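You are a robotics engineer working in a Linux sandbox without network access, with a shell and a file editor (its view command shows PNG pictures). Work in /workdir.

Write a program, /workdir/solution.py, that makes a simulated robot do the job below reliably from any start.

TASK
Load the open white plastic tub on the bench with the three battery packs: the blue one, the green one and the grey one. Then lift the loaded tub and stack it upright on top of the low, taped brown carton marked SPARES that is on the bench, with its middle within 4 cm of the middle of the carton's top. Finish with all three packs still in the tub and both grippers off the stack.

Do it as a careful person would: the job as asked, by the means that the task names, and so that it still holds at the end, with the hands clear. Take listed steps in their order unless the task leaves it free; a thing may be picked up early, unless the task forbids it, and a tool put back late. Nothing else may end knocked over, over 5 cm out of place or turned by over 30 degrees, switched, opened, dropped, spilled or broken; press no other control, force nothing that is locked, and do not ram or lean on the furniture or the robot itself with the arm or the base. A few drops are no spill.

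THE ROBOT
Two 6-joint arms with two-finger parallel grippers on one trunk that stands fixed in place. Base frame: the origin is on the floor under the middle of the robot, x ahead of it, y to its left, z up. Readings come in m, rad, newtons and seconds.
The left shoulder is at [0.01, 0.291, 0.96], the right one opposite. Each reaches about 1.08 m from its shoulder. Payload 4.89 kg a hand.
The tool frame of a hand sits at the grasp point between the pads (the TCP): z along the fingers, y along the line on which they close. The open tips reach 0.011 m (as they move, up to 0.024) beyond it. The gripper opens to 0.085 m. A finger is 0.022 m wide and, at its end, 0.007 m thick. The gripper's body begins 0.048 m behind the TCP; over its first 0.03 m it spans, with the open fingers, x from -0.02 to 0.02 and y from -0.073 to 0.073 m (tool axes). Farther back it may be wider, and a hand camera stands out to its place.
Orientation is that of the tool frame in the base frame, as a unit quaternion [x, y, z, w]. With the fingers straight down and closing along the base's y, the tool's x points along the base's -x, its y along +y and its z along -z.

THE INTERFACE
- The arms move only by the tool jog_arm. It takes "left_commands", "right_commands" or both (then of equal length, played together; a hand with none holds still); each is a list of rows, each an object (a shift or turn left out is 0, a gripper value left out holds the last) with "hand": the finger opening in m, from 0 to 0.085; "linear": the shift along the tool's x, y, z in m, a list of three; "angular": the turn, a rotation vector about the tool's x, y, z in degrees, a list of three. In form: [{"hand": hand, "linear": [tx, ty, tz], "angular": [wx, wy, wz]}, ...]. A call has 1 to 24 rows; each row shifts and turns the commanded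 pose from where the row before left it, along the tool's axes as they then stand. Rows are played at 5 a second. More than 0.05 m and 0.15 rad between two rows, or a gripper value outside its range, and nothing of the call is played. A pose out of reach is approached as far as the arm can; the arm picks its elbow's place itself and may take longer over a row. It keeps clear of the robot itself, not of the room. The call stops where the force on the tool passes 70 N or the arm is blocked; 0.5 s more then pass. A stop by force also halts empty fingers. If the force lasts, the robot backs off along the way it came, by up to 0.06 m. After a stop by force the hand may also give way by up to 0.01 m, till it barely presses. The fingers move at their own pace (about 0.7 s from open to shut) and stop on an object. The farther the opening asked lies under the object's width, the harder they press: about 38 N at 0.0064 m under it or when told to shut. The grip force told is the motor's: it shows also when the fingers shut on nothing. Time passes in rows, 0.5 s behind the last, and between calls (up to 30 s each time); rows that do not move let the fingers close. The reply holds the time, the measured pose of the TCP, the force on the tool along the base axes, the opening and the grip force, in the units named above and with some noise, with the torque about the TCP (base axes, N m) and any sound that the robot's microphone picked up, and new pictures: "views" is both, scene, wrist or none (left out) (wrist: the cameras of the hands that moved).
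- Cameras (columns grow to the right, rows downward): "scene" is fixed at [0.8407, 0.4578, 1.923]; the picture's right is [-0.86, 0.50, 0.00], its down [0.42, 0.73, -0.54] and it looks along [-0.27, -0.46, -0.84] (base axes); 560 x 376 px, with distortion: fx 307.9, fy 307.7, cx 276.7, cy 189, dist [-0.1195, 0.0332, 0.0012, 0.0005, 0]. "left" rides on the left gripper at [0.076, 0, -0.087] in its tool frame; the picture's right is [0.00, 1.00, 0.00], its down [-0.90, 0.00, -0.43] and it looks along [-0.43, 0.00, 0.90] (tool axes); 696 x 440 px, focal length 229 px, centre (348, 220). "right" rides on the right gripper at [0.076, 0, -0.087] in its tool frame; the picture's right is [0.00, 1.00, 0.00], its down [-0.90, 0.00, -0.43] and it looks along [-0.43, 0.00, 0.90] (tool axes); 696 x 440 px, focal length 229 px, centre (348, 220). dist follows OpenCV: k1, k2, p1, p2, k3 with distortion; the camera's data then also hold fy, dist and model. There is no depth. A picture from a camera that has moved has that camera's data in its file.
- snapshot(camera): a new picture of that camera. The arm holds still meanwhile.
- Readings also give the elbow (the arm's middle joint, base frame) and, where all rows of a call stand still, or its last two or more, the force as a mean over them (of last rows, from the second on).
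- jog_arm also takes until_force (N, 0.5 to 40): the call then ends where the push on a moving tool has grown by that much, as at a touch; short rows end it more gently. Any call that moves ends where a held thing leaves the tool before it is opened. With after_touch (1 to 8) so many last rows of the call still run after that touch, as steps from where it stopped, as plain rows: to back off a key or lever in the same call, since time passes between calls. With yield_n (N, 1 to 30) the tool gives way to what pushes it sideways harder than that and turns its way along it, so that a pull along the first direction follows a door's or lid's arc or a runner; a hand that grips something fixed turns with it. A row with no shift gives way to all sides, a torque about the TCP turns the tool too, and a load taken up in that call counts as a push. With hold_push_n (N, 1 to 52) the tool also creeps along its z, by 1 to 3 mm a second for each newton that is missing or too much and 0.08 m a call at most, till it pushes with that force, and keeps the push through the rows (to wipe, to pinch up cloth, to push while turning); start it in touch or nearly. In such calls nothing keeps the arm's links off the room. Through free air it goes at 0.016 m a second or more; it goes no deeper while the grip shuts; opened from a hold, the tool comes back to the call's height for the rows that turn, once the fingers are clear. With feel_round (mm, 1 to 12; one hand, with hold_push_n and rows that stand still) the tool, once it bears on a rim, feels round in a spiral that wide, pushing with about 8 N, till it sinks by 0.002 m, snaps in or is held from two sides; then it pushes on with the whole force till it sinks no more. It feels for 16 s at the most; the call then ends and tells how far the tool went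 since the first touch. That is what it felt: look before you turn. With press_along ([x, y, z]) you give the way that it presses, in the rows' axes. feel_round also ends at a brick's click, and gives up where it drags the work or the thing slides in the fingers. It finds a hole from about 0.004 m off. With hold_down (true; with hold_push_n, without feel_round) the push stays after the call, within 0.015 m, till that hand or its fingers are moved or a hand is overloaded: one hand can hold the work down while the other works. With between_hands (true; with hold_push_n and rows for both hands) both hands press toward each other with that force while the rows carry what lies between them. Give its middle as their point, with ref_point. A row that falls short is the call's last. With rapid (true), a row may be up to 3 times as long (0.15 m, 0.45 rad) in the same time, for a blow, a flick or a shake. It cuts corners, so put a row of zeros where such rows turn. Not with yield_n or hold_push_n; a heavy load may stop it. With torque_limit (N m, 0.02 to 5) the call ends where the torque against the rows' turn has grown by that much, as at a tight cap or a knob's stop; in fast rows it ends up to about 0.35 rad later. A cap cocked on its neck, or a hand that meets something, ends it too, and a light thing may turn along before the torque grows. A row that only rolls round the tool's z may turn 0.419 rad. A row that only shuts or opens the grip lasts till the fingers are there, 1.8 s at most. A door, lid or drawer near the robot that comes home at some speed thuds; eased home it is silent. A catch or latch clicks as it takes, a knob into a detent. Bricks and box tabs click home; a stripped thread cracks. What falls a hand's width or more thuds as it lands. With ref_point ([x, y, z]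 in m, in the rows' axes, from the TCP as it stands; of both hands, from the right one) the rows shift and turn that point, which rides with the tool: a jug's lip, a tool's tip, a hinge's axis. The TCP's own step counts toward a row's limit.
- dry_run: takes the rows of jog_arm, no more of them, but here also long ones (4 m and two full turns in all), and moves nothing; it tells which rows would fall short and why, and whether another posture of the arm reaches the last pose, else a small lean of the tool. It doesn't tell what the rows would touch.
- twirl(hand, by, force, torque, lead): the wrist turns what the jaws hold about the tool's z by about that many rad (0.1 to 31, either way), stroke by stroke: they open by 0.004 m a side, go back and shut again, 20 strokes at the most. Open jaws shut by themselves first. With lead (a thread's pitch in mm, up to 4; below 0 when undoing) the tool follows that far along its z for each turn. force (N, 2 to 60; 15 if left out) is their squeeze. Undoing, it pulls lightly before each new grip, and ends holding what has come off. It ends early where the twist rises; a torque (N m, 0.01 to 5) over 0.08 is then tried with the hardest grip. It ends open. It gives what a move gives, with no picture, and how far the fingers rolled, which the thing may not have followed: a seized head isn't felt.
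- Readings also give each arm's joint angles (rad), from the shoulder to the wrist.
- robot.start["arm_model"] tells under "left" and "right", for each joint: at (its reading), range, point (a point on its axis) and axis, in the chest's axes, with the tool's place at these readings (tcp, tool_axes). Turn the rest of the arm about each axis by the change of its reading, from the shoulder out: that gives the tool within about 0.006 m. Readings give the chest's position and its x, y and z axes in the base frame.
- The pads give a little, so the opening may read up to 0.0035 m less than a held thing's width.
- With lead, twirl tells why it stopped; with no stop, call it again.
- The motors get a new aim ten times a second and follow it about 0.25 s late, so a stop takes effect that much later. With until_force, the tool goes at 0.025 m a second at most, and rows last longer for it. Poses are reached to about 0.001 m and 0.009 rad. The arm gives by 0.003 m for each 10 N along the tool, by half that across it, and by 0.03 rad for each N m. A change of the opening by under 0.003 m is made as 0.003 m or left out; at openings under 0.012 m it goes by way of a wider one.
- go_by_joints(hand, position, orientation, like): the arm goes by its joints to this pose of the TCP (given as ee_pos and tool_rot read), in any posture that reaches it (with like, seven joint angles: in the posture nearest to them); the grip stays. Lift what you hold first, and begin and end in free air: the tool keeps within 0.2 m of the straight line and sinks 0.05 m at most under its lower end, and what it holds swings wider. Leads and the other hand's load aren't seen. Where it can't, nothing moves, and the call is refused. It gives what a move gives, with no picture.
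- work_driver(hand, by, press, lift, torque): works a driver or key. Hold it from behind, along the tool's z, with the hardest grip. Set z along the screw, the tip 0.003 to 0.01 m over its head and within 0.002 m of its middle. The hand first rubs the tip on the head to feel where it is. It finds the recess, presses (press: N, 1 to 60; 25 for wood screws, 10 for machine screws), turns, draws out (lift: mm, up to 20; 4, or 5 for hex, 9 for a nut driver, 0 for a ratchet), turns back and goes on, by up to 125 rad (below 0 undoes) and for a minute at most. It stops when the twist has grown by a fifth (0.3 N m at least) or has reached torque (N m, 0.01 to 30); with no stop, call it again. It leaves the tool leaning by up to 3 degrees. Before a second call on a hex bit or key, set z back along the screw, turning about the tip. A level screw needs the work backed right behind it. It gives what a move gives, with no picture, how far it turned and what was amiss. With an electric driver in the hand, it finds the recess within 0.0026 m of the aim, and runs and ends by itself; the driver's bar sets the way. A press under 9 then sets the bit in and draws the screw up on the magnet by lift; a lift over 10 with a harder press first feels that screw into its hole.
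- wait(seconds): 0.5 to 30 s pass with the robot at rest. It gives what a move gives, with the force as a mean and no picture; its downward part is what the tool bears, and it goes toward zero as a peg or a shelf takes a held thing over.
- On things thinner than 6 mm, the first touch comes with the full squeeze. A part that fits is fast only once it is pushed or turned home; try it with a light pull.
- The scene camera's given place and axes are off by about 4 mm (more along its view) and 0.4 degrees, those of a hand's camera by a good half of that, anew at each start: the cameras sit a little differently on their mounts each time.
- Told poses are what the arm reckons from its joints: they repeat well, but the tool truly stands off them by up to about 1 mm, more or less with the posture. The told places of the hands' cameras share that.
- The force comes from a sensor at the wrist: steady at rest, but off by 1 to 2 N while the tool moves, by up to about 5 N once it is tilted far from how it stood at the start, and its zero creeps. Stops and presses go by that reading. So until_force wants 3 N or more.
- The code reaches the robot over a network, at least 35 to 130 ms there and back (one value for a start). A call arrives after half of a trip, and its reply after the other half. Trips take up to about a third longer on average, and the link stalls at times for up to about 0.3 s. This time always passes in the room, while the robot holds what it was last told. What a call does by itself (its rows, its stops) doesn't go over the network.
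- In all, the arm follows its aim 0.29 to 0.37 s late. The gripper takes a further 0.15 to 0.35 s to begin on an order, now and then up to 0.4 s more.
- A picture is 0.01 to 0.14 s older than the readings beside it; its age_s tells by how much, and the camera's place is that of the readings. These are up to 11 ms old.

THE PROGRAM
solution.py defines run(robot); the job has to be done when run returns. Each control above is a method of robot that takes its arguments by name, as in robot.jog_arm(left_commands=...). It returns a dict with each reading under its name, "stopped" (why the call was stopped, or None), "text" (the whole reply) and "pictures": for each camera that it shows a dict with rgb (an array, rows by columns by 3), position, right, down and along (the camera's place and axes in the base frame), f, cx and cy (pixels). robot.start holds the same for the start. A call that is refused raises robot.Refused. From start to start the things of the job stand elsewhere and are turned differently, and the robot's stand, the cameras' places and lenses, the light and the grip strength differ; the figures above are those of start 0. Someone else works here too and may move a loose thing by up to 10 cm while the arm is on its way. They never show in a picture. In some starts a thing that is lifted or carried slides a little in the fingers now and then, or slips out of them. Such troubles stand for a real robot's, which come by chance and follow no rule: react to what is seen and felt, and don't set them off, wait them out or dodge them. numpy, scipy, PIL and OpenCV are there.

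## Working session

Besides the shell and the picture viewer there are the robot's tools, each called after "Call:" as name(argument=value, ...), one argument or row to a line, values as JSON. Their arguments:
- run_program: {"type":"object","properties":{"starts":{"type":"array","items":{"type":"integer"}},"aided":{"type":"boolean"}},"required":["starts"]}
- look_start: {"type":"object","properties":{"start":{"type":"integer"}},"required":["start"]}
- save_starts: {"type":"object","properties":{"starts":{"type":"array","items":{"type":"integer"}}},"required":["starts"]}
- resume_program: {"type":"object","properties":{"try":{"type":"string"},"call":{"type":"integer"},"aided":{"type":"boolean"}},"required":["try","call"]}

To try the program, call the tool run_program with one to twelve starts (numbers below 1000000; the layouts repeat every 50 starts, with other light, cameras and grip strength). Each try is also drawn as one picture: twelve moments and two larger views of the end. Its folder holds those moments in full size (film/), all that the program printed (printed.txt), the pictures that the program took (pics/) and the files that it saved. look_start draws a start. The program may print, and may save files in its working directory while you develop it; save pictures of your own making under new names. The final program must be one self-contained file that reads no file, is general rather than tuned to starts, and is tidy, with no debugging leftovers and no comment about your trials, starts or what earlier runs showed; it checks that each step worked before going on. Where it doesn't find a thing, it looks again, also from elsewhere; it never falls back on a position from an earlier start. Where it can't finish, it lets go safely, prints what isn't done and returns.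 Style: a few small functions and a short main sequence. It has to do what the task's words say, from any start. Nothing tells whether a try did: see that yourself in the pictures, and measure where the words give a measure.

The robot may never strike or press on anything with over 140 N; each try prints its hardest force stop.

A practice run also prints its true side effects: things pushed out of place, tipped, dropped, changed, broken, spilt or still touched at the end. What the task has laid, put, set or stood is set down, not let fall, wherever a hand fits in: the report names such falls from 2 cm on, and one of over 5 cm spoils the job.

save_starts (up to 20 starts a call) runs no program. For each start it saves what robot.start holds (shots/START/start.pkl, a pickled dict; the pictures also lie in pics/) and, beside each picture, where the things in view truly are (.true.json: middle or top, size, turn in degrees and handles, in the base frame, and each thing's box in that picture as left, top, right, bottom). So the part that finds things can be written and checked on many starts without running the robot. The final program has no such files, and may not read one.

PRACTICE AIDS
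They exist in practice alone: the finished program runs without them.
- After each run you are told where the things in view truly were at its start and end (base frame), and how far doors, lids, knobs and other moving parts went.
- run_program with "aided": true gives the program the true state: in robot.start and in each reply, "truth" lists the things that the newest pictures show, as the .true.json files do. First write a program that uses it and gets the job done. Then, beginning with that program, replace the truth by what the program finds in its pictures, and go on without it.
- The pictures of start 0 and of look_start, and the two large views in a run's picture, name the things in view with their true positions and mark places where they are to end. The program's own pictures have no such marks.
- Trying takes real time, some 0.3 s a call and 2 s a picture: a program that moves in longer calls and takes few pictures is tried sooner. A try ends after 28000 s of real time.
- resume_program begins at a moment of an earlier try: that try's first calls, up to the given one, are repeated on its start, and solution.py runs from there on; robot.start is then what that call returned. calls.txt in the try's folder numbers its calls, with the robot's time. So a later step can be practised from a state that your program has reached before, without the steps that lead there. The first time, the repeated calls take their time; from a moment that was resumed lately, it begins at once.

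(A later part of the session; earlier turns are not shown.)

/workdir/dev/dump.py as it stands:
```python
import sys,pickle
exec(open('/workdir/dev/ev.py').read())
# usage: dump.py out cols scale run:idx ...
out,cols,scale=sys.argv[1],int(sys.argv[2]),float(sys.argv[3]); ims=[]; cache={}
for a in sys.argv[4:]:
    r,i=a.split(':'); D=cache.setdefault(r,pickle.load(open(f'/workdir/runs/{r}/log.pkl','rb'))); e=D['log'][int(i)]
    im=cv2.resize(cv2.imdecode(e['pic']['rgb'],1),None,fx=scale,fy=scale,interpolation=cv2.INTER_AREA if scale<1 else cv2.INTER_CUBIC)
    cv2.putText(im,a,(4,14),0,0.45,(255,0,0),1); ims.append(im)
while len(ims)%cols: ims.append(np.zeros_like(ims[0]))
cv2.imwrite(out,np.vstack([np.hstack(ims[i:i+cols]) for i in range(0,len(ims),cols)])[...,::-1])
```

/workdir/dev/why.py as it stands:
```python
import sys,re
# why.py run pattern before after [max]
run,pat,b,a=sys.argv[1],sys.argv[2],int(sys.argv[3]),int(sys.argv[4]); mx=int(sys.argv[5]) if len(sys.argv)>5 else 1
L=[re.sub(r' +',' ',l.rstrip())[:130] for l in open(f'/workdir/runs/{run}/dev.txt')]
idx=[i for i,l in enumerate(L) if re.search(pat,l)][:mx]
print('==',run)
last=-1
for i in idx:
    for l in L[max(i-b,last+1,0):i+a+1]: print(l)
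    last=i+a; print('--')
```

Call:
run_program(
  starts=[12,13,14,15,16,17,18,19,20,21,22,23],
  aided=true,
)

```text
start 12: the program ran to its end; ended at 322 s after 150 calls; force stops 0; side effects: none; picture: runs/009_start12/film.png
truly, at the start (base frame, m): battery pack middle [0.833, 0.24, 0.927], turned 178.0 degrees; storage tub middle [0.683, -0.087, 1.0], turned -104.0 degrees; battery pack middle [0.737, 0.095, 0.927], turned 145.0 degrees; battery pack middle [0.678, 0.243, 0.927], turned 31.0 degrees; cardboard box middle [0.702, -0.441, 0.955], turned 17.0 degrees
truly, at the end (base frame, m): storage tub middle [0.706, -0.446, 1.109], turned -89.0 degrees; cardboard box middle [0.702, -0.441, 0.955], turned 17.0 degrees; vice screw bar middle [0.536, 0.62, 0.946], turned to 0.0 degrees (shut 0.0, open 200.0); vice jaw middle [0.611, 0.62, 0.97], slid to 0.0 (shut 0.0, open 0.08); sanding block middle [0.69, 0.41, 0.915], turned -85.0 degrees
truly, parts that move: vice jaw slides from 0 (shut) to 80 (open) mm: 0 at the start, 0 to 0 on the way, 0 at the end; servo tester switch slides from 0 (shut) to 10 (open) mm: 0 at the start, 0 to 0 on the way, 0 at the end; vice screw bar turns from 0 (shut) to 200 (open) degrees: 0 at the start, 0 to 0 on the way, 0 at the end; servo dial turns from 0 (shut) to 120 (open) degrees: 0 at the start, 0 to 0 on the way, 0 at the end; sweep key slides from 0 (shut) to 2 (open) mm: -0 at the start, -0 to -0 on the way, -0 at the end; test key slides from 0 (shut) to 2 (open) mm: -0 at the start, -0 to -0 on the way, -0 at the end; servo horn turns from -70 (shut) to 70 (open) degrees: 22 at the start, 22 to 22 on the way, 22 at the end; output key slides from 0 (shut) to 2 (open)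 mm: -0 at the start, -0 to -0 on the way, -0 at the end
Setback: the blue thing has moved
Done: the loaded tub stands on the carton.

start 13: the program ran to its end; ended at 236 s after 112 calls; force stops 0; side effects: none; picture: runs/009_start13/film.png
truly, at the start (base frame, m): battery pack middle [0.571, 0.058, 0.927], turned -79.0 degrees; storage tub middle [0.673, -0.051, 1.0], turned -5.0 degrees; battery pack middle [0.749, 0.347, 0.927], turned 153.0 degrees; battery pack middle [0.732, 0.22, 0.927], turned 169.0 degrees; cardboard box middle [0.643, -0.274, 0.955], turned -7.0 degrees
truly, at the end (base frame, m): battery pack middle [0.616, -0.347, 1.049], turned -152.0 degrees; storage tub middle [0.644, -0.277, 1.11], turned 70.0 degrees; battery pack middle [0.647, -0.273, 1.041], turned 160.0 degrees; battery pack middle [0.657, -0.233, 1.041], turned 162.0 degrees; cardboard box middle [0.643, -0.274, 0.955], turned -7.0 degrees; vice jaw middle [0.561, 0.72, 0.97], slid to 0.0 (shut 0.0, open 0.08); vice screw bar middle [0.486, 0.72, 0.946], turned to 0.0 degrees (shut 0.0, open 200.0); hand brush middle [0.828, -0.19, 0.939], turned -90.0 degrees; sanding block middle [0.64, 0.51, 0.915], turned -85.0 degrees
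truly, parts that move: servo dial turns from 0 (shut) to 120 (open) degrees: 0 at the start, 0 to 0 on the way, 0 at the end; servo horn turns from -70 (shut) to 70 (open) degrees: 22 at the start, 22 to 22 on the way, 22 at the end; voltage dial turns from 0 (shut) to 120 (open) degrees: 0 at the start, 0 to 0 on the way, 0 at the end; servo tester switch slides from 0 (shut) to 10 (open) mm: 0 at the start, 0 to 0 on the way, 0 at the end; sweep key slides from 0 (shut) to 2 (open) mm: -0 at the start, -0 to -0 on the way, -0 at the end; output key slides from 0 (shut) to 2 (open) mm: -0 at the start, -0 to -0 on the way, -0 at the end; vice jaw slides from 0 (shut) to 80 (open) mm: 0 at the start, 0 to 0 on the way, 0 at the end; vice screw bar turns from 0 (shut) to 200 (open) degrees: 0 at the start, 0 to 0 on the way, 0 at the end
Done: the loaded tub stands on the carton.

start 14: the program ran to its end; ended at 628 s after 296 calls; force stops 0; side effects: none; picture: runs/009_start14/film.png
truly, at the start (base frame, m): battery pack middle [0.653, 0.058, 0.927], turned 82.0 degrees; storage tub middle [0.667, -0.149, 1.0], turned 92.0 degrees; battery pack middle [0.701, 0.259, 0.927], turned -12.0 degrees; battery pack middle [0.599, 0.273, 0.927], turned 54.0 degrees; cardboard box middle [0.642, -0.418, 0.955], turned -95.0 degrees
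truly, at the end (base frame, m): storage tub middle [0.643, -0.423, 1.11], turned 92.0 degrees; battery pack middle [0.65, -0.472, 1.041], turned 2.0 degrees; cardboard box middle [0.642, -0.418, 0.955], turned -95.0 degrees; vice jaw middle [0.561, 0.67, 0.97], slid to 0.0 (shut 0.0, open 0.08); vice screw bar middle [0.486, 0.67, 0.946], turned to 0.0 degrees (shut 0.0, open 200.0); sanding block middle [0.638, 0.45, 0.915], turned -85.0 degrees; hand brush middle [0.828, -0.24, 0.939], turned -90.0 degrees
truly, parts that move: servo tester switch slides from 0 (shut) to 10 (open) mm: 0 at the start, 0 to 0 on the way, 0 at the end; servo dial turns from 0 (shut) to 120 (open) degrees: 0 at the start, 0 to 0 on the way, 0 at the end; sweep key slides from 0 (shut) to 2 (open) mm: -0 at the start, -0 to -0 on the way, -0 at the end; servo horn turns from -70 (shut) to 70 (open) degrees: 22 at the start, 22 to 22 on the way, 22 at the end; vice jaw slides from 0 (shut) to 80 (open) mm: 0 at the start, 0 to 0 on the way, 0 at the end; voltage dial turns from 0 (shut) to 120 (open) degrees: 0 at the start, 0 to 0 on the way, 0 at the end; vice screw bar turns from 0 (shut) to 200 (open) degrees: 0 at the start, 0 to 0 on the way, 0 at the end; flux remover bottle trigger turns from 0 (shut) to 20 (open) degrees: -0 at the start, -0 to -0 on the way, -0 at the end
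Setback: stopped in row 6 (left hand): the held thing left the tool; the commanded pose is now the measured one
Setback: stopped in row 5 (left hand): the held thing left the tool; the commanded pose is now the measured one
Setback: the green thing has moved
Setback: stopped in row 7 (right hand): the held thing left the tool; the commanded pose is now the measured one
Setback: stopped in row 8 (right hand): the held thing left the tool; the commanded pose is now the measured one
Done: the loaded tub stands on the carton.

start 15: the program ran to its end; ended at 407 s after 186 calls; force stops 0; side effects: none; picture: runs/009_start15/film.png
truly, at the start (base frame, m): battery pack middle [0.649, 0.154, 0.927], turned -17.0 degrees; storage tub middle [0.582, -0.02, 1.0], turned -94.0 degrees; battery pack middle [0.533, 0.231, 0.927], turned -100.0 degrees; battery pack middle [0.599, 0.234, 0.927], turned -99.0 degrees; cardboard box middle [0.601, -0.513, 0.955], turned -161.0 degrees
truly, at the end (base frame, m): storage tub middle [0.601, -0.516, 1.11], turned -93.0 degrees; cardboard box middle [0.601, -0.513, 0.955], turned -161.0 degrees; vice jaw middle [0.511, 0.62, 0.97], slid to 0.0 (shut 0.0, open 0.08); vice screw bar middle [0.436, 0.62, 0.946], turned to 0.0 degrees (shut 0.0, open 200.0); sanding block middle [0.59, 0.41, 0.915], turned -85.0 degrees; hand brush middle [0.778, -0.29, 0.939], turned -90.0 degrees; drive gear middle [0.805, 0.05, 0.907], turned -90.0 degrees
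truly, parts that move: servo tester switch slides from 0 (shut) to 10 (open) mm: 0 at the start, 0 to 0 on the way, 0 at the end; servo dial turns from 0 (shut) to 120 (open) degrees: 0 at the start, 0 to 0 on the way, 0 at the end; sweep key slides from 0 (shut) to 2 (open) mm: -0 at the start, -0 to -0 on the way, -0 at the end; servo horn turns from -70 (shut) to 70 (open) degrees: 22 at the start, 22 to 22 on the way, 22 at the end; vice jaw slides from 0 (shut) to 80 (open) mm: 0 at the start, 0 to 0 on the way, 0 at the end; voltage dial turns from 0 (shut) to 120 (open) degrees: 0 at the start, 0 to 0 on the way, 0 at the end; vice screw bar turns from 0 (shut) to 200 (open) degrees: 0 at the start, 0 to 0 on the way, 0 at the end; test key slides from 0 (shut) to 2 (open) mm: -0 at the start, -0 to -0 on the way, -0 at the end
Setback: the green thing has moved
Setback: stopped in row 7 (left hand): the held thing left the tool; the commanded pose is now the measured one
Done: the loaded tub stands on the carton.

start 16: the program ran to its end; ended at 305 s after 137 calls; force stops 0; side effects: none; picture: runs/009_start16/film.png
truly, at the start (base frame, m): battery pack middle [0.717, -0.033, 0.927], turned 99.0 degrees; storage tub middle [0.644, -0.17, 1.0], turned -16.0 degrees; battery pack middle [0.754, 0.046, 0.927], turned -179.0 degrees; battery pack middle [0.618, 0.259, 0.927], turned -171.0 degrees; cardboard box middle [0.663, -0.502, 0.955], turned 83.0 degrees
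truly, at the end (base frame, m): storage tub middle [0.662, -0.501, 1.11], turned -15.0 degrees; battery pack middle [0.606, -0.49, 1.041], turned -107.0 degrees; battery pack middle [0.662, -0.499, 1.041], turned -122.0 degrees; cardboard box middle [0.663, -0.502, 0.955], turned 83.0 degrees; vice jaw middle [0.561, 0.67, 0.97], slid to 0.0 (shut 0.0, open 0.08); vice screw bar middle [0.486, 0.67, 0.946], turned to 0.0 degrees (shut 0.0, open 200.0); sanding block middle [0.64, 0.46, 0.915], turned -85.0 degrees; hand brush middle [0.828, -0.24, 0.939], turned -90.0 degrees
truly, parts that move: servo tester switch slides from 0 (shut) to 10 (open) mm: 0 at the start, 0 to 0 on the way, 0 at the end; servo dial turns from 0 (shut) to 120 (open) degrees: 0 at the start, 0 to 0 on the way, 0 at the end; sweep key slides from 0 (shut) to 2 (open) mm: -0 at the start, -0 to -0 on the way, -0 at the end; servo horn turns from -70 (shut) to 70 (open) degrees: 22 at the start, 22 to 22 on the way, 22 at the end; vice jaw slides from 0 (shut) to 80 (open) mm: 0 at the start, 0 to 0 on the way, 0 at the end; voltage dial turns from 0 (shut) to 120 (open) degrees: 0 at the start, 0 to 0 on the way, 0 at the end; vice screw bar turns from 0 (shut) to 200 (open) degrees: 0 at the start, 0 to 0 on the way, 0 at the end; test key slides from 0 (shut) to 2 (open) mm: -0 at the start, -0 to -0 on the way, -0 at the end
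Setback: the tub is gone
Done: the loaded tub stands on the carton.

start 17: the program ran to its end; ended at 254 s after 122 calls; force stops 0; side effects: none; picture: runs/009_start17/film.png
truly, at the start (base frame, m): battery pack middle [0.744, 0.315, 0.927], turned -29.0 degrees; storage tub middle [0.66, -0.127, 1.0], turned 65.0 degrees; battery pack middle [0.71, 0.165, 0.927], turned -145.0 degrees; battery pack middle [0.596, 0.314, 0.927], turned 49.0 degrees; cardboard box middle [0.67, -0.37, 0.955], turned -90.0 degrees
truly, at the end (base frame, m): battery pack middle [0.662, -0.414, 1.041], turned -10.0 degrees; storage tub middle [0.669, -0.372, 1.11], turned 80.0 degrees; cardboard box middle [0.67, -0.37, 0.955], turned -90.0 degrees; vice jaw middle [0.561, 0.67, 0.97], slid to 0.0 (shut 0.0, open 0.08); vice screw bar middle [0.486, 0.67, 0.946], turned to 0.0 degrees (shut 0.0, open 200.0); sanding block middle [0.64, 0.46, 0.915], turned -85.0 degrees; hand brush middle [0.828, -0.24, 0.939], turned -90.0 degrees
truly, parts that move: servo tester switch slides from 0 (shut) to 10 (open) mm: 0 at the start, 0 to 0 on the way, 0 at the end; servo dial turns from 0 (shut) to 120 (open) degrees: 0 at the start, 0 to 0 on the way, 0 at the end; sweep key slides from 0 (shut) to 2 (open) mm: -0 at the start, -0 to -0 on the way, -0 at the end; servo horn turns from -70 (shut) to 70 (open) degrees: 22 at the start, 22 to 22 on the way, 22 at the end; vice jaw slides from 0 (shut) to 80 (open) mm: 0 at the start, 0 to 0 on the way, 0 at the end; voltage dial turns from 0 (shut) to 120 (open) degrees: 0 at the start, 0 to 0 on the way, 0 at the end; vice screw bar turns from 0 (shut) to 200 (open) degrees: 0 at the start, 0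 to 0 on the way, 0 at the end; flux remover bottle trigger turns from 0 (shut) to 20 (open) degrees: -0 at the start, -0 to -0 on the way, -0 at the end
Done: the loaded tub stands on the carton.

start 18: the program ran to its end; ended at 266 s after 125 calls; force stops 0; side effects: none; picture: runs/009_start18/film.png
truly, at the start (base frame, m): battery pack middle [0.683, 0.365, 0.927], turned -166.0 degrees; storage tub middle [0.662, 0.015, 1.0], turned 104.0 degrees; battery pack middle [0.604, 0.232, 0.927], turned 167.0 degrees; battery pack middle [0.7, 0.212, 0.927], turned -100.0 degrees; cardboard box middle [0.597, -0.243, 0.955], turned 89.0 degrees
truly, at the end (base frame, m): battery pack middle [0.595, -0.245, 1.041], turned -166.0 degrees; storage tub middle [0.598, -0.244, 1.11], turned 104.0 degrees; battery pack middle [0.604, -0.286, 1.041], turned -167.0 degrees; battery pack middle [0.586, -0.203, 1.041], turned 14.0 degrees; cardboard box middle [0.597, -0.243, 0.955], turned 89.0 degrees; vice jaw middle [0.511, 0.72, 0.97], slid to 0.0 (shut 0.0, open 0.08); hand brush middle [0.778, -0.19, 0.939], turned -90.0 degrees; sanding block middle [0.59, 0.51, 0.915], turned -85.0 degrees; screwdriver middle [0.856, -0.173, 0.906], turned -119.0 degrees; printed panel middle [0.72, 0.51, 0.906], turned -87.0 degrees
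truly, parts that move: servo tester switch slides from 0 (shut) to 10 (open) mm: 0 at the start, 0 to 0 on the way, 0 at the end; servo dial turns from 0 (shut) to 120 (open) degrees: 0 at the start, 0 to 0 on the way, 0 at the end; sweep key slides from 0 (shut) to 2 (open) mm: -0 at the start, -0 to -0 on the way, -0 at the end; servo horn turns from -70 (shut) to 70 (open) degrees: 22 at the start, 22 to 22 on the way, 22 at the end; output key slides from 0 (shut) to 2 (open) mm: -0 at the start, -0 to -0 on the way, -0 at the end; voltage dial turns from 0 (shut) to 120 (open) degrees: 0 at the start, 0 to 0 on the way, 0 at the end; vice jaw slides from 0 (shut) to 80 (open) mm: 0 at the start, 0 to 0 on the way, 0 at the end; vice screw bar turns from 0 (shut) to 200 (open) degrees: 0 at the start, 0 to 0 on the way, 0 at the end
Setback: the grey pack is gone
Done: the loaded tub stands on the carton.

start 19: the program ran to its end; ended at 246 s after 122 calls; force stops 0; side effects: none; picture: runs/009_start19/film.png
truly, at the start (base frame, m): battery pack middle [0.614, 0.18, 0.927], turned -93.0 degrees; storage tub middle [0.533, 0.041, 1.0], turned -90.0 degrees; battery pack middle [0.744, 0.272, 0.927], turned 90.0 degrees; battery pack middle [0.573, 0.342, 0.927], turned -31.0 degrees; cardboard box middle [0.605, -0.488, 0.955], turned 168.0 degrees
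truly, at the end (base frame, m): storage tub middle [0.604, -0.49, 1.109], turned -89.0 degrees; cardboard box middle [0.605, -0.488, 0.955], turned 168.0 degrees; vice jaw middle [0.511, 0.72, 0.97], slid to 0.0 (shut 0.0, open 0.08); hand brush middle [0.778, -0.19, 0.939], turned -90.0 degrees; sanding block middle [0.59, 0.51, 0.915], turned -85.0 degrees; screwdriver middle [0.856, -0.173, 0.906], turned -119.0 degrees; printed panel middle [0.72, 0.51, 0.906], turned -87.0 degrees
truly, parts that move: servo tester switch slides from 0 (shut) to 10 (open) mm: 0 at the start, 0 to 0 on the way, 0 at the end; servo dial turns from 0 (shut) to 120 (open) degrees: 0 at the start, 0 to 0 on the way, 0 at the end; sweep key slides from 0 (shut) to 2 (open) mm: -0 at the start, -0 to -0 on the way, -0 at the end; servo horn turns from -70 (shut) to 70 (open) degrees: 22 at the start, 22 to 22 on the way, 22 at the end; output key slides from 0 (shut) to 2 (open) mm: -0 at the start, -0 to -0 on the way, -0 at the end; voltage dial turns from 0 (shut) to 120 (open) degrees: 0 at the start, 0 to 0 on the way, 0 at the end; vice jaw slides from 0 (shut) to 80 (open) mm: 0 at the start, 0 to 0 on the way, 0 at the end; test key slides from 0 (shut) to 2 (open) mm: -0 at the start, -0 to -0 on the way, -0 at the end
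Done: the loaded tub stands on the carton.

start 20: the program ran to its end; ended at 275 s after 132 calls; force stops 0; side effects: none; picture: runs/009_start20/film.png
truly, at the start (base frame, m): battery pack middle [0.662, 0.196, 0.927], turned 140.0 degrees; storage tub middle [0.68, 0.002, 1.0], turned 104.0 degrees; battery pack middle [0.633, 0.34, 0.927], turned 155.0 degrees; battery pack middle [0.741, 0.328, 0.927], turned 156.0 degrees; cardboard box middle [0.709, -0.454, 0.955], turned -76.0 degrees
truly, at the end (base frame, m): storage tub middle [0.709, -0.455, 1.11], turned 104.0 degrees; cardboard box middle [0.709, -0.454, 0.955], turned -76.0 degrees; vice screw bar middle [0.536, 0.67, 0.946], turned to 0.0 degrees (shut 0.0, open 200.0); vice jaw middle [0.611, 0.67, 0.97], slid to 0.0 (shut 0.0, open 0.08); sanding block middle [0.69, 0.46, 0.915], turned -85.0 degrees; hand brush middle [0.878, -0.24, 0.939], turned -90.0 degrees
truly, parts that move: servo tester switch slides from 0 (shut) to 10 (open) mm: 0 at the start, 0 to 0 on the way, 0 at the end; sweep key slides from 0 (shut) to 2 (open) mm: -0 at the start, -0 to -0 on the way, -0 at the end; vice jaw slides from 0 (shut) to 80 (open) mm: 0 at the start, 0 to 0 on the way, 0 at the end; servo dial turns from 0 (shut) to 120 (open) degrees: 0 at the start, 0 to 0 on the way, 0 at the end; servo horn turns from -70 (shut) to 70 (open) degrees: 22 at the start, 22 to 22 on the way, 22 at the end; vice screw bar turns from 0 (shut) to 200 (open) degrees: 0 at the start, 0 to 0 on the way, 0 at the end; test key slides from 0 (shut) to 2 (open) mm: -0 at the start, -0 to -0 on the way, -0 at the end; output key slides from 0 (shut) to 2 (open) mm: -0 at the start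, -0 to -0 on the way, -0 at the end
Setback: stopped in row 5 (left hand): the held thing left the tool; the commanded pose is now the measured one
Done: the loaded tub stands on the carton.

start 21: the program ran to its end; ended at 331 s after 150 calls; force stops 0; side effects: none; picture: runs/009_start21/film.png
truly, at the start (base frame, m): battery pack middle [0.738, 0.158, 0.927], turned 74.0 degrees; storage tub middle [0.722, -0.069, 1.0], turned -56.0 degrees; battery pack middle [0.83, 0.246, 0.927], turned 62.0 degrees; battery pack middle [0.674, 0.124, 0.927], turned 91.0 degrees; cardboard box middle [0.684, -0.43, 0.955], turned 99.0 degrees
truly, at the end (base frame, m): storage tub middle [0.689, -0.437, 1.11], turned -87.0 degrees; battery pack middle [0.693, -0.482, 1.041], turned 3.0 degrees; cardboard box middle [0.684, -0.43, 0.955], turned 99.0 degrees; vice screw bar middle [0.536, 0.62, 0.946], turned to 0.0 degrees (shut 0.0, open 200.0); vice jaw middle [0.611, 0.62, 0.97], slid to 0.0 (shut 0.0, open 0.08); sanding block middle [0.69, 0.41, 0.915], turned -85.0 degrees
truly, parts that move: vice jaw slides from 0 (shut) to 80 (open) mm: 0 at the start, 0 to 0 on the way, 0 at the end; servo tester switch slides from 0 (shut) to 10 (open) mm: 0 at the start, 0 to 0 on the way, 0 at the end; vice screw bar turns from 0 (shut) to 200 (open) degrees: 0 at the start, 0 to 0 on the way, 0 at the end; servo dial turns from 0 (shut) to 120 (open) degrees: 0 at the start, 0 to 0 on the way, 0 at the end; sweep key slides from 0 (shut) to 2 (open) mm: -0 at the start, -0 to -0 on the way, -0 at the end; servo horn turns from -70 (shut) to 70 (open) degrees: 22 at the start, 22 to 22 on the way, 22 at the end; test key slides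 from 0 (shut) to 2 (open) mm: -0 at the start, -0 to -0 on the way, -0 at the end; voltage dial turns from 0 (shut) to 120 (open) degrees: 0 at the start, 0 to 0 on the way, 0 at the end
Setback: the grey thing has moved
Done: the loaded tub stands on the carton.

start 22: the program ran to its end; ended at 386 s after 184 calls; force stops 0; side effects: none; picture: runs/009_start22/film.png
truly, at the start (base frame, m): battery pack middle [0.661, 0.221, 0.927], turned -124.0 degrees; storage tub middle [0.67, -0.031, 1.0], turned 6.0 degrees; battery pack middle [0.782, 0.285, 0.927], turned -108.0 degrees; battery pack middle [0.684, 0.322, 0.927], turned 117.0 degrees; cardboard box middle [0.653, -0.292, 0.955], turned 110.0 degrees
truly, at the end (base frame, m): battery pack middle [0.6, -0.306, 1.041], turned -81.0 degrees; storage tub middle [0.651, -0.295, 1.11], turned 6.0 degrees; battery pack middle [0.684, 0.322, 0.927], turned 117.0 degrees; cardboard box middle [0.653, -0.292, 0.955], turned 110.0 degrees; vice jaw middle [0.561, 0.67, 0.97], slid to 0.0 (shut 0.0, open 0.08); vice screw bar middle [0.486, 0.67, 0.946], turned to 0.0 degrees (shut 0.0, open 200.0); sanding block middle [0.64, 0.46, 0.915], turned -85.0 degrees; hand brush middle [0.828, -0.24, 0.939], turned -90.0 degrees
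truly, parts that move: servo tester switch slides from 0 (shut) to 10 (open) mm: 0 at the start, 0 to 0 on the way, 0 at the end; servo dial turns from 0 (shut) to 120 (open) degrees: 0 at the start, 0 to 0 on the way, 0 at the end; sweep key slides from 0 (shut) to 2 (open) mm: -0 at the start, -0 to -0 on the way, -0 at the end; servo horn turns from -70 (shut) to 70 (open) degrees: 22 at the start, 22 to 22 on the way, 22 at the end; vice jaw slides from 0 (shut) to 80 (open) mm: 0 at the start, 0 to 0 on the way, 0 at the end; voltage dial turns from 0 (shut) to 120 (open) degrees: 0 at the start, 0 to 0 on the way, 0 at the end; vice screw bar turns from 0 (shut) to 200 (open) degrees: 0 at the start, 0 to 0 on the way, 0 at the end; test key slides from 0 (shut) to 2 (open) mm: -0 at the start, -0 to -0 on the way, -0 at the end
Setback: the upright tub or the carton is not to be seen
Setback: the upright tub or the carton is not to be seen
Setback: the upright tub or the carton is not to be seen
Setback: stopped in row 8 (right hand): the held thing left the tool; the commanded pose is now the measured one
Done: the loaded tub stands on the carton.

start 23: the program ran to its end; ended at 588 s after 262 calls; force stops 0; side effects: none; picture: runs/009_start23/film.png
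truly, at the start (base frame, m): battery pack middle [0.655, 0.16, 0.927], turned 18.0 degrees; storage tub middle [0.703, -0.046, 1.0], turned -50.0 degrees; battery pack middle [0.647, 0.276, 0.927], turned 12.0 degrees; battery pack middle [0.745, 0.212, 0.927], turned -82.0 degrees; cardboard box middle [0.691, -0.356, 0.955], turned -106.0 degrees
truly, at the end (base frame, m): storage tub middle [0.691, -0.357, 1.11], turned -65.0 degrees; battery pack middle [0.707, -0.395, 1.041], turned 25.0 degrees; cardboard box middle [0.691, -0.356, 0.955], turned -106.0 degrees; vice screw bar middle [0.536, 0.62, 0.946], turned to 0.0 degrees (shut 0.0, open 200.0); vice jaw middle [0.611, 0.62, 0.97], slid to 0.0 (shut 0.0, open 0.08); sanding block middle [0.69, 0.41, 0.915], turned -85.0 degrees
truly, parts that move: vice jaw slides from 0 (shut) to 80 (open) mm: 0 at the start, 0 to 0 on the way, 0 at the end; servo tester switch slides from 0 (shut) to 10 (open) mm: 0 at the start, 0 to 0 on the way, 0 at the end; vice screw bar turns from 0 (shut) to 200 (open) degrees: 0 at the start, 0 to 0 on the way, 0 at the end; servo dial turns from 0 (shut) to 120 (open) degrees: 0 at the start, 0 to 0 on the way, 0 at the end; sweep key slides from 0 (shut) to 2 (open) mm: -0 at the start, -0 to -0 on the way, -0 at the end; test key slides from 0 (shut) to 2 (open) mm: -0 at the start, -0 to -0 on the way, -0 at the end; servo horn turns from -70 (shut) to 70 (open) degrees: 22 at the start, 22 to 22 on the way, 22 at the end; voltage dial turns from 0 (shut) to 120 (open) degrees: 0 at the start, 0 to 0 on the way, 0 at the end
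Setback: stopped in row 6 (left hand): the held thing left the tool; the commanded pose is now the measured one
Setback: stopped in row 5 (left hand): the held thing left the tool; the commanded pose is now the measured one
Setback: stopped in row 8 (left hand): the held thing left the tool; the commanded pose is now the measured one
Setback: the tub is gone
Done: the loaded tub stands on the carton.
```

```bash
cd /workdir && grep "find survey\|SETB" runs/009_start22/dev.txt | tr -s ' ' | cut -c1-100 | head -32; python3 dev/why.py 009_start16 'SETBACK' 3 0;  python3 dev/why.py 009_start23 'SETBACK.*gone' 3 0;  python3 dev/why.py 009_start18 'SETBACK.*gone' 4 0; python3 dev/dump.py /tmp/m.png 2 1 009_start22:0 009_start22:1 009_start22:2 009_start22:3
```

```text
 find survey white 0.35 other 0.05 (0.6675 -0.0320 f0.8977 y5.9 h0.200)
 find survey white 0.10 other 0.08 (0.5820 -0.0310 f1.0104 y-89.5 h0.200)
 find survey brown 0.73 other 0.27 (0.6523 -0.2930 f0.8944 y-69.1 h0.110)
!! SETBACK survey the upright tub or the carton is not to be seen
 find survey white 0.44 other -0.02 (0.6695 -0.0325 f0.8977 y5.8 h0.200)
 find survey white 0.01 other 0.00 (0.5815 -0.0240 f1.0063 y-89.6 h0.200)
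 find survey brown 0.80 other 0.31 (0.6520 -0.2935 f0.8951 y-69.3 h0.110)
!! SETBACK survey the upright tub or the carton is not to be seen
 find survey white 0.40 other 0.02 (0.6668 -0.0332 f0.8974 y6.4 h0.200)
 find survey white 0.02 other -0.07 (0.5833 -0.0247 f1.0066 y-89.3 h0.200)
 find survey brown 0.79 other 0.31 (0.6523 -0.2935 f0.8959 y-69.1 h0.110)
!! SETBACK survey the upright tub or the carton is not to be seen
 find survey white 0.47 other 0.05 (0.6685 -0.0332 f0.8974 y6.1 h0.200)
 find survey brown 0.87 other 0.41 (0.6520 -0.2937 f0.8951 y-69.1 h0.110)
 find survey blue 0.88 other 0.30 (0.6595 0.2215 f0.8963 y55.6 h0.055)
 find survey green 0.77 other 0.33 (0.7805 0.2857 f0.8933 y70.4 h0.055)
 find survey grey 0.63 other 0.39 (0.6825 0.3232 f0.8929 y-62.2 h0.055)
!! SETBACK load_pack stopped in row 8 (right hand): the held thing left the tool; the commanded pose
 find survey white 0.55 other -0.00 (0.6680 -0.0327 f0.8974 y5.8 h0.200)
 find survey brown 0.97 other 0.39 (0.6520 -0.2937 f0.8955 y-69.1 h0.110)
 find survey blue 0.41 other 0.28 (0.6695 0.1572 f0.8955 y24.1 h0.036)
 find survey green 0.79 other 0.33 (0.7805 0.2857 f0.8936 y70.8 h0.055)
 find survey grey 0.87 other 0.65 (0.6695 0.1572 f0.8955 y24.1 h0.036)
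 find survey white 0.57 other -0.00 (0.6703 -0.0320 f0.8985 y6.2 h0.200)
 find survey brown 0.93 other 0.38 (0.6523 -0.2930 f0.8955 y-69.1 h0.110)
 find survey blue 0.50 other 0.23 (0.5240 0.6712 f0.8951 y-88.4 h0.036)
 find survey white -0.02 other -0.07 (0.4985 -0.0522 f0.8951 y-89.5 h0.200)
 find survey white 0.60 other 0.03 (0.6530 -0.2950 f1.0051 y6.7 h0.200)
 find survey brown 0.87 other 0.31 (0.6528 -0.2920 f0.9000 y-69.5 h0.110)
 find survey blue 0.48 other 0.26 (0.5228 0.6717 f0.8951 y-83.5 h0.036)
== 009_start16
 108.2 TRUTH pack [0.721, -0.031, 0.928] 99.0 tilt 0 [0.9, 0.955]
 110.4 at r [0.7212, -0.0325, 0.9594] 0.046 F [0.3, -0.4, 0.3] M [0.08, 0.05, 0.01]
 110.4 TRUTH pack [0.721, -0.032, 0.927] 99.0 tilt 0 [0.9, 0.955]
!! SETBACK load_pack the tub is gone
--
== 009_start23
 426.8 at l [0.7441, 0.1884, 0.9695] 0.036 F [0.6, -0.5, 1.2] M [0.12, 0.07, -0.01]
 426.8 TRUTH pack [0.743, 0.192, 0.93] -80.0 tilt 3 [0.9, 0.959]
 428.1 at l [0.7441, 0.1884, 0.9696] 0.0464 F [0.4, -0.4, 0.8] M [0.05, 0.04, 0.0]
!! SETBACK load_pack the tub is gone
--
== 009_start18
 find confirm grey 0.81 other 0.45 (0.7035 0.2102 f0.9019 y81.9 h0.055)
 112.8 at l [0.7027, 0.2112, 0.9997] 0.052 F [0.0, 0.0, 0.4] M [0.0, 0.01, 0.03]
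 112.8 look 11 reach_pack left [0.7027 0.2112 0.9997] yaw -98.1 0.052
 find confirm grey 0.56 other 0.46 (0.7033 0.2132 f0.8985 y80.7 h0.055)
!! SETBACK load_pack the grey pack is gone
--
```

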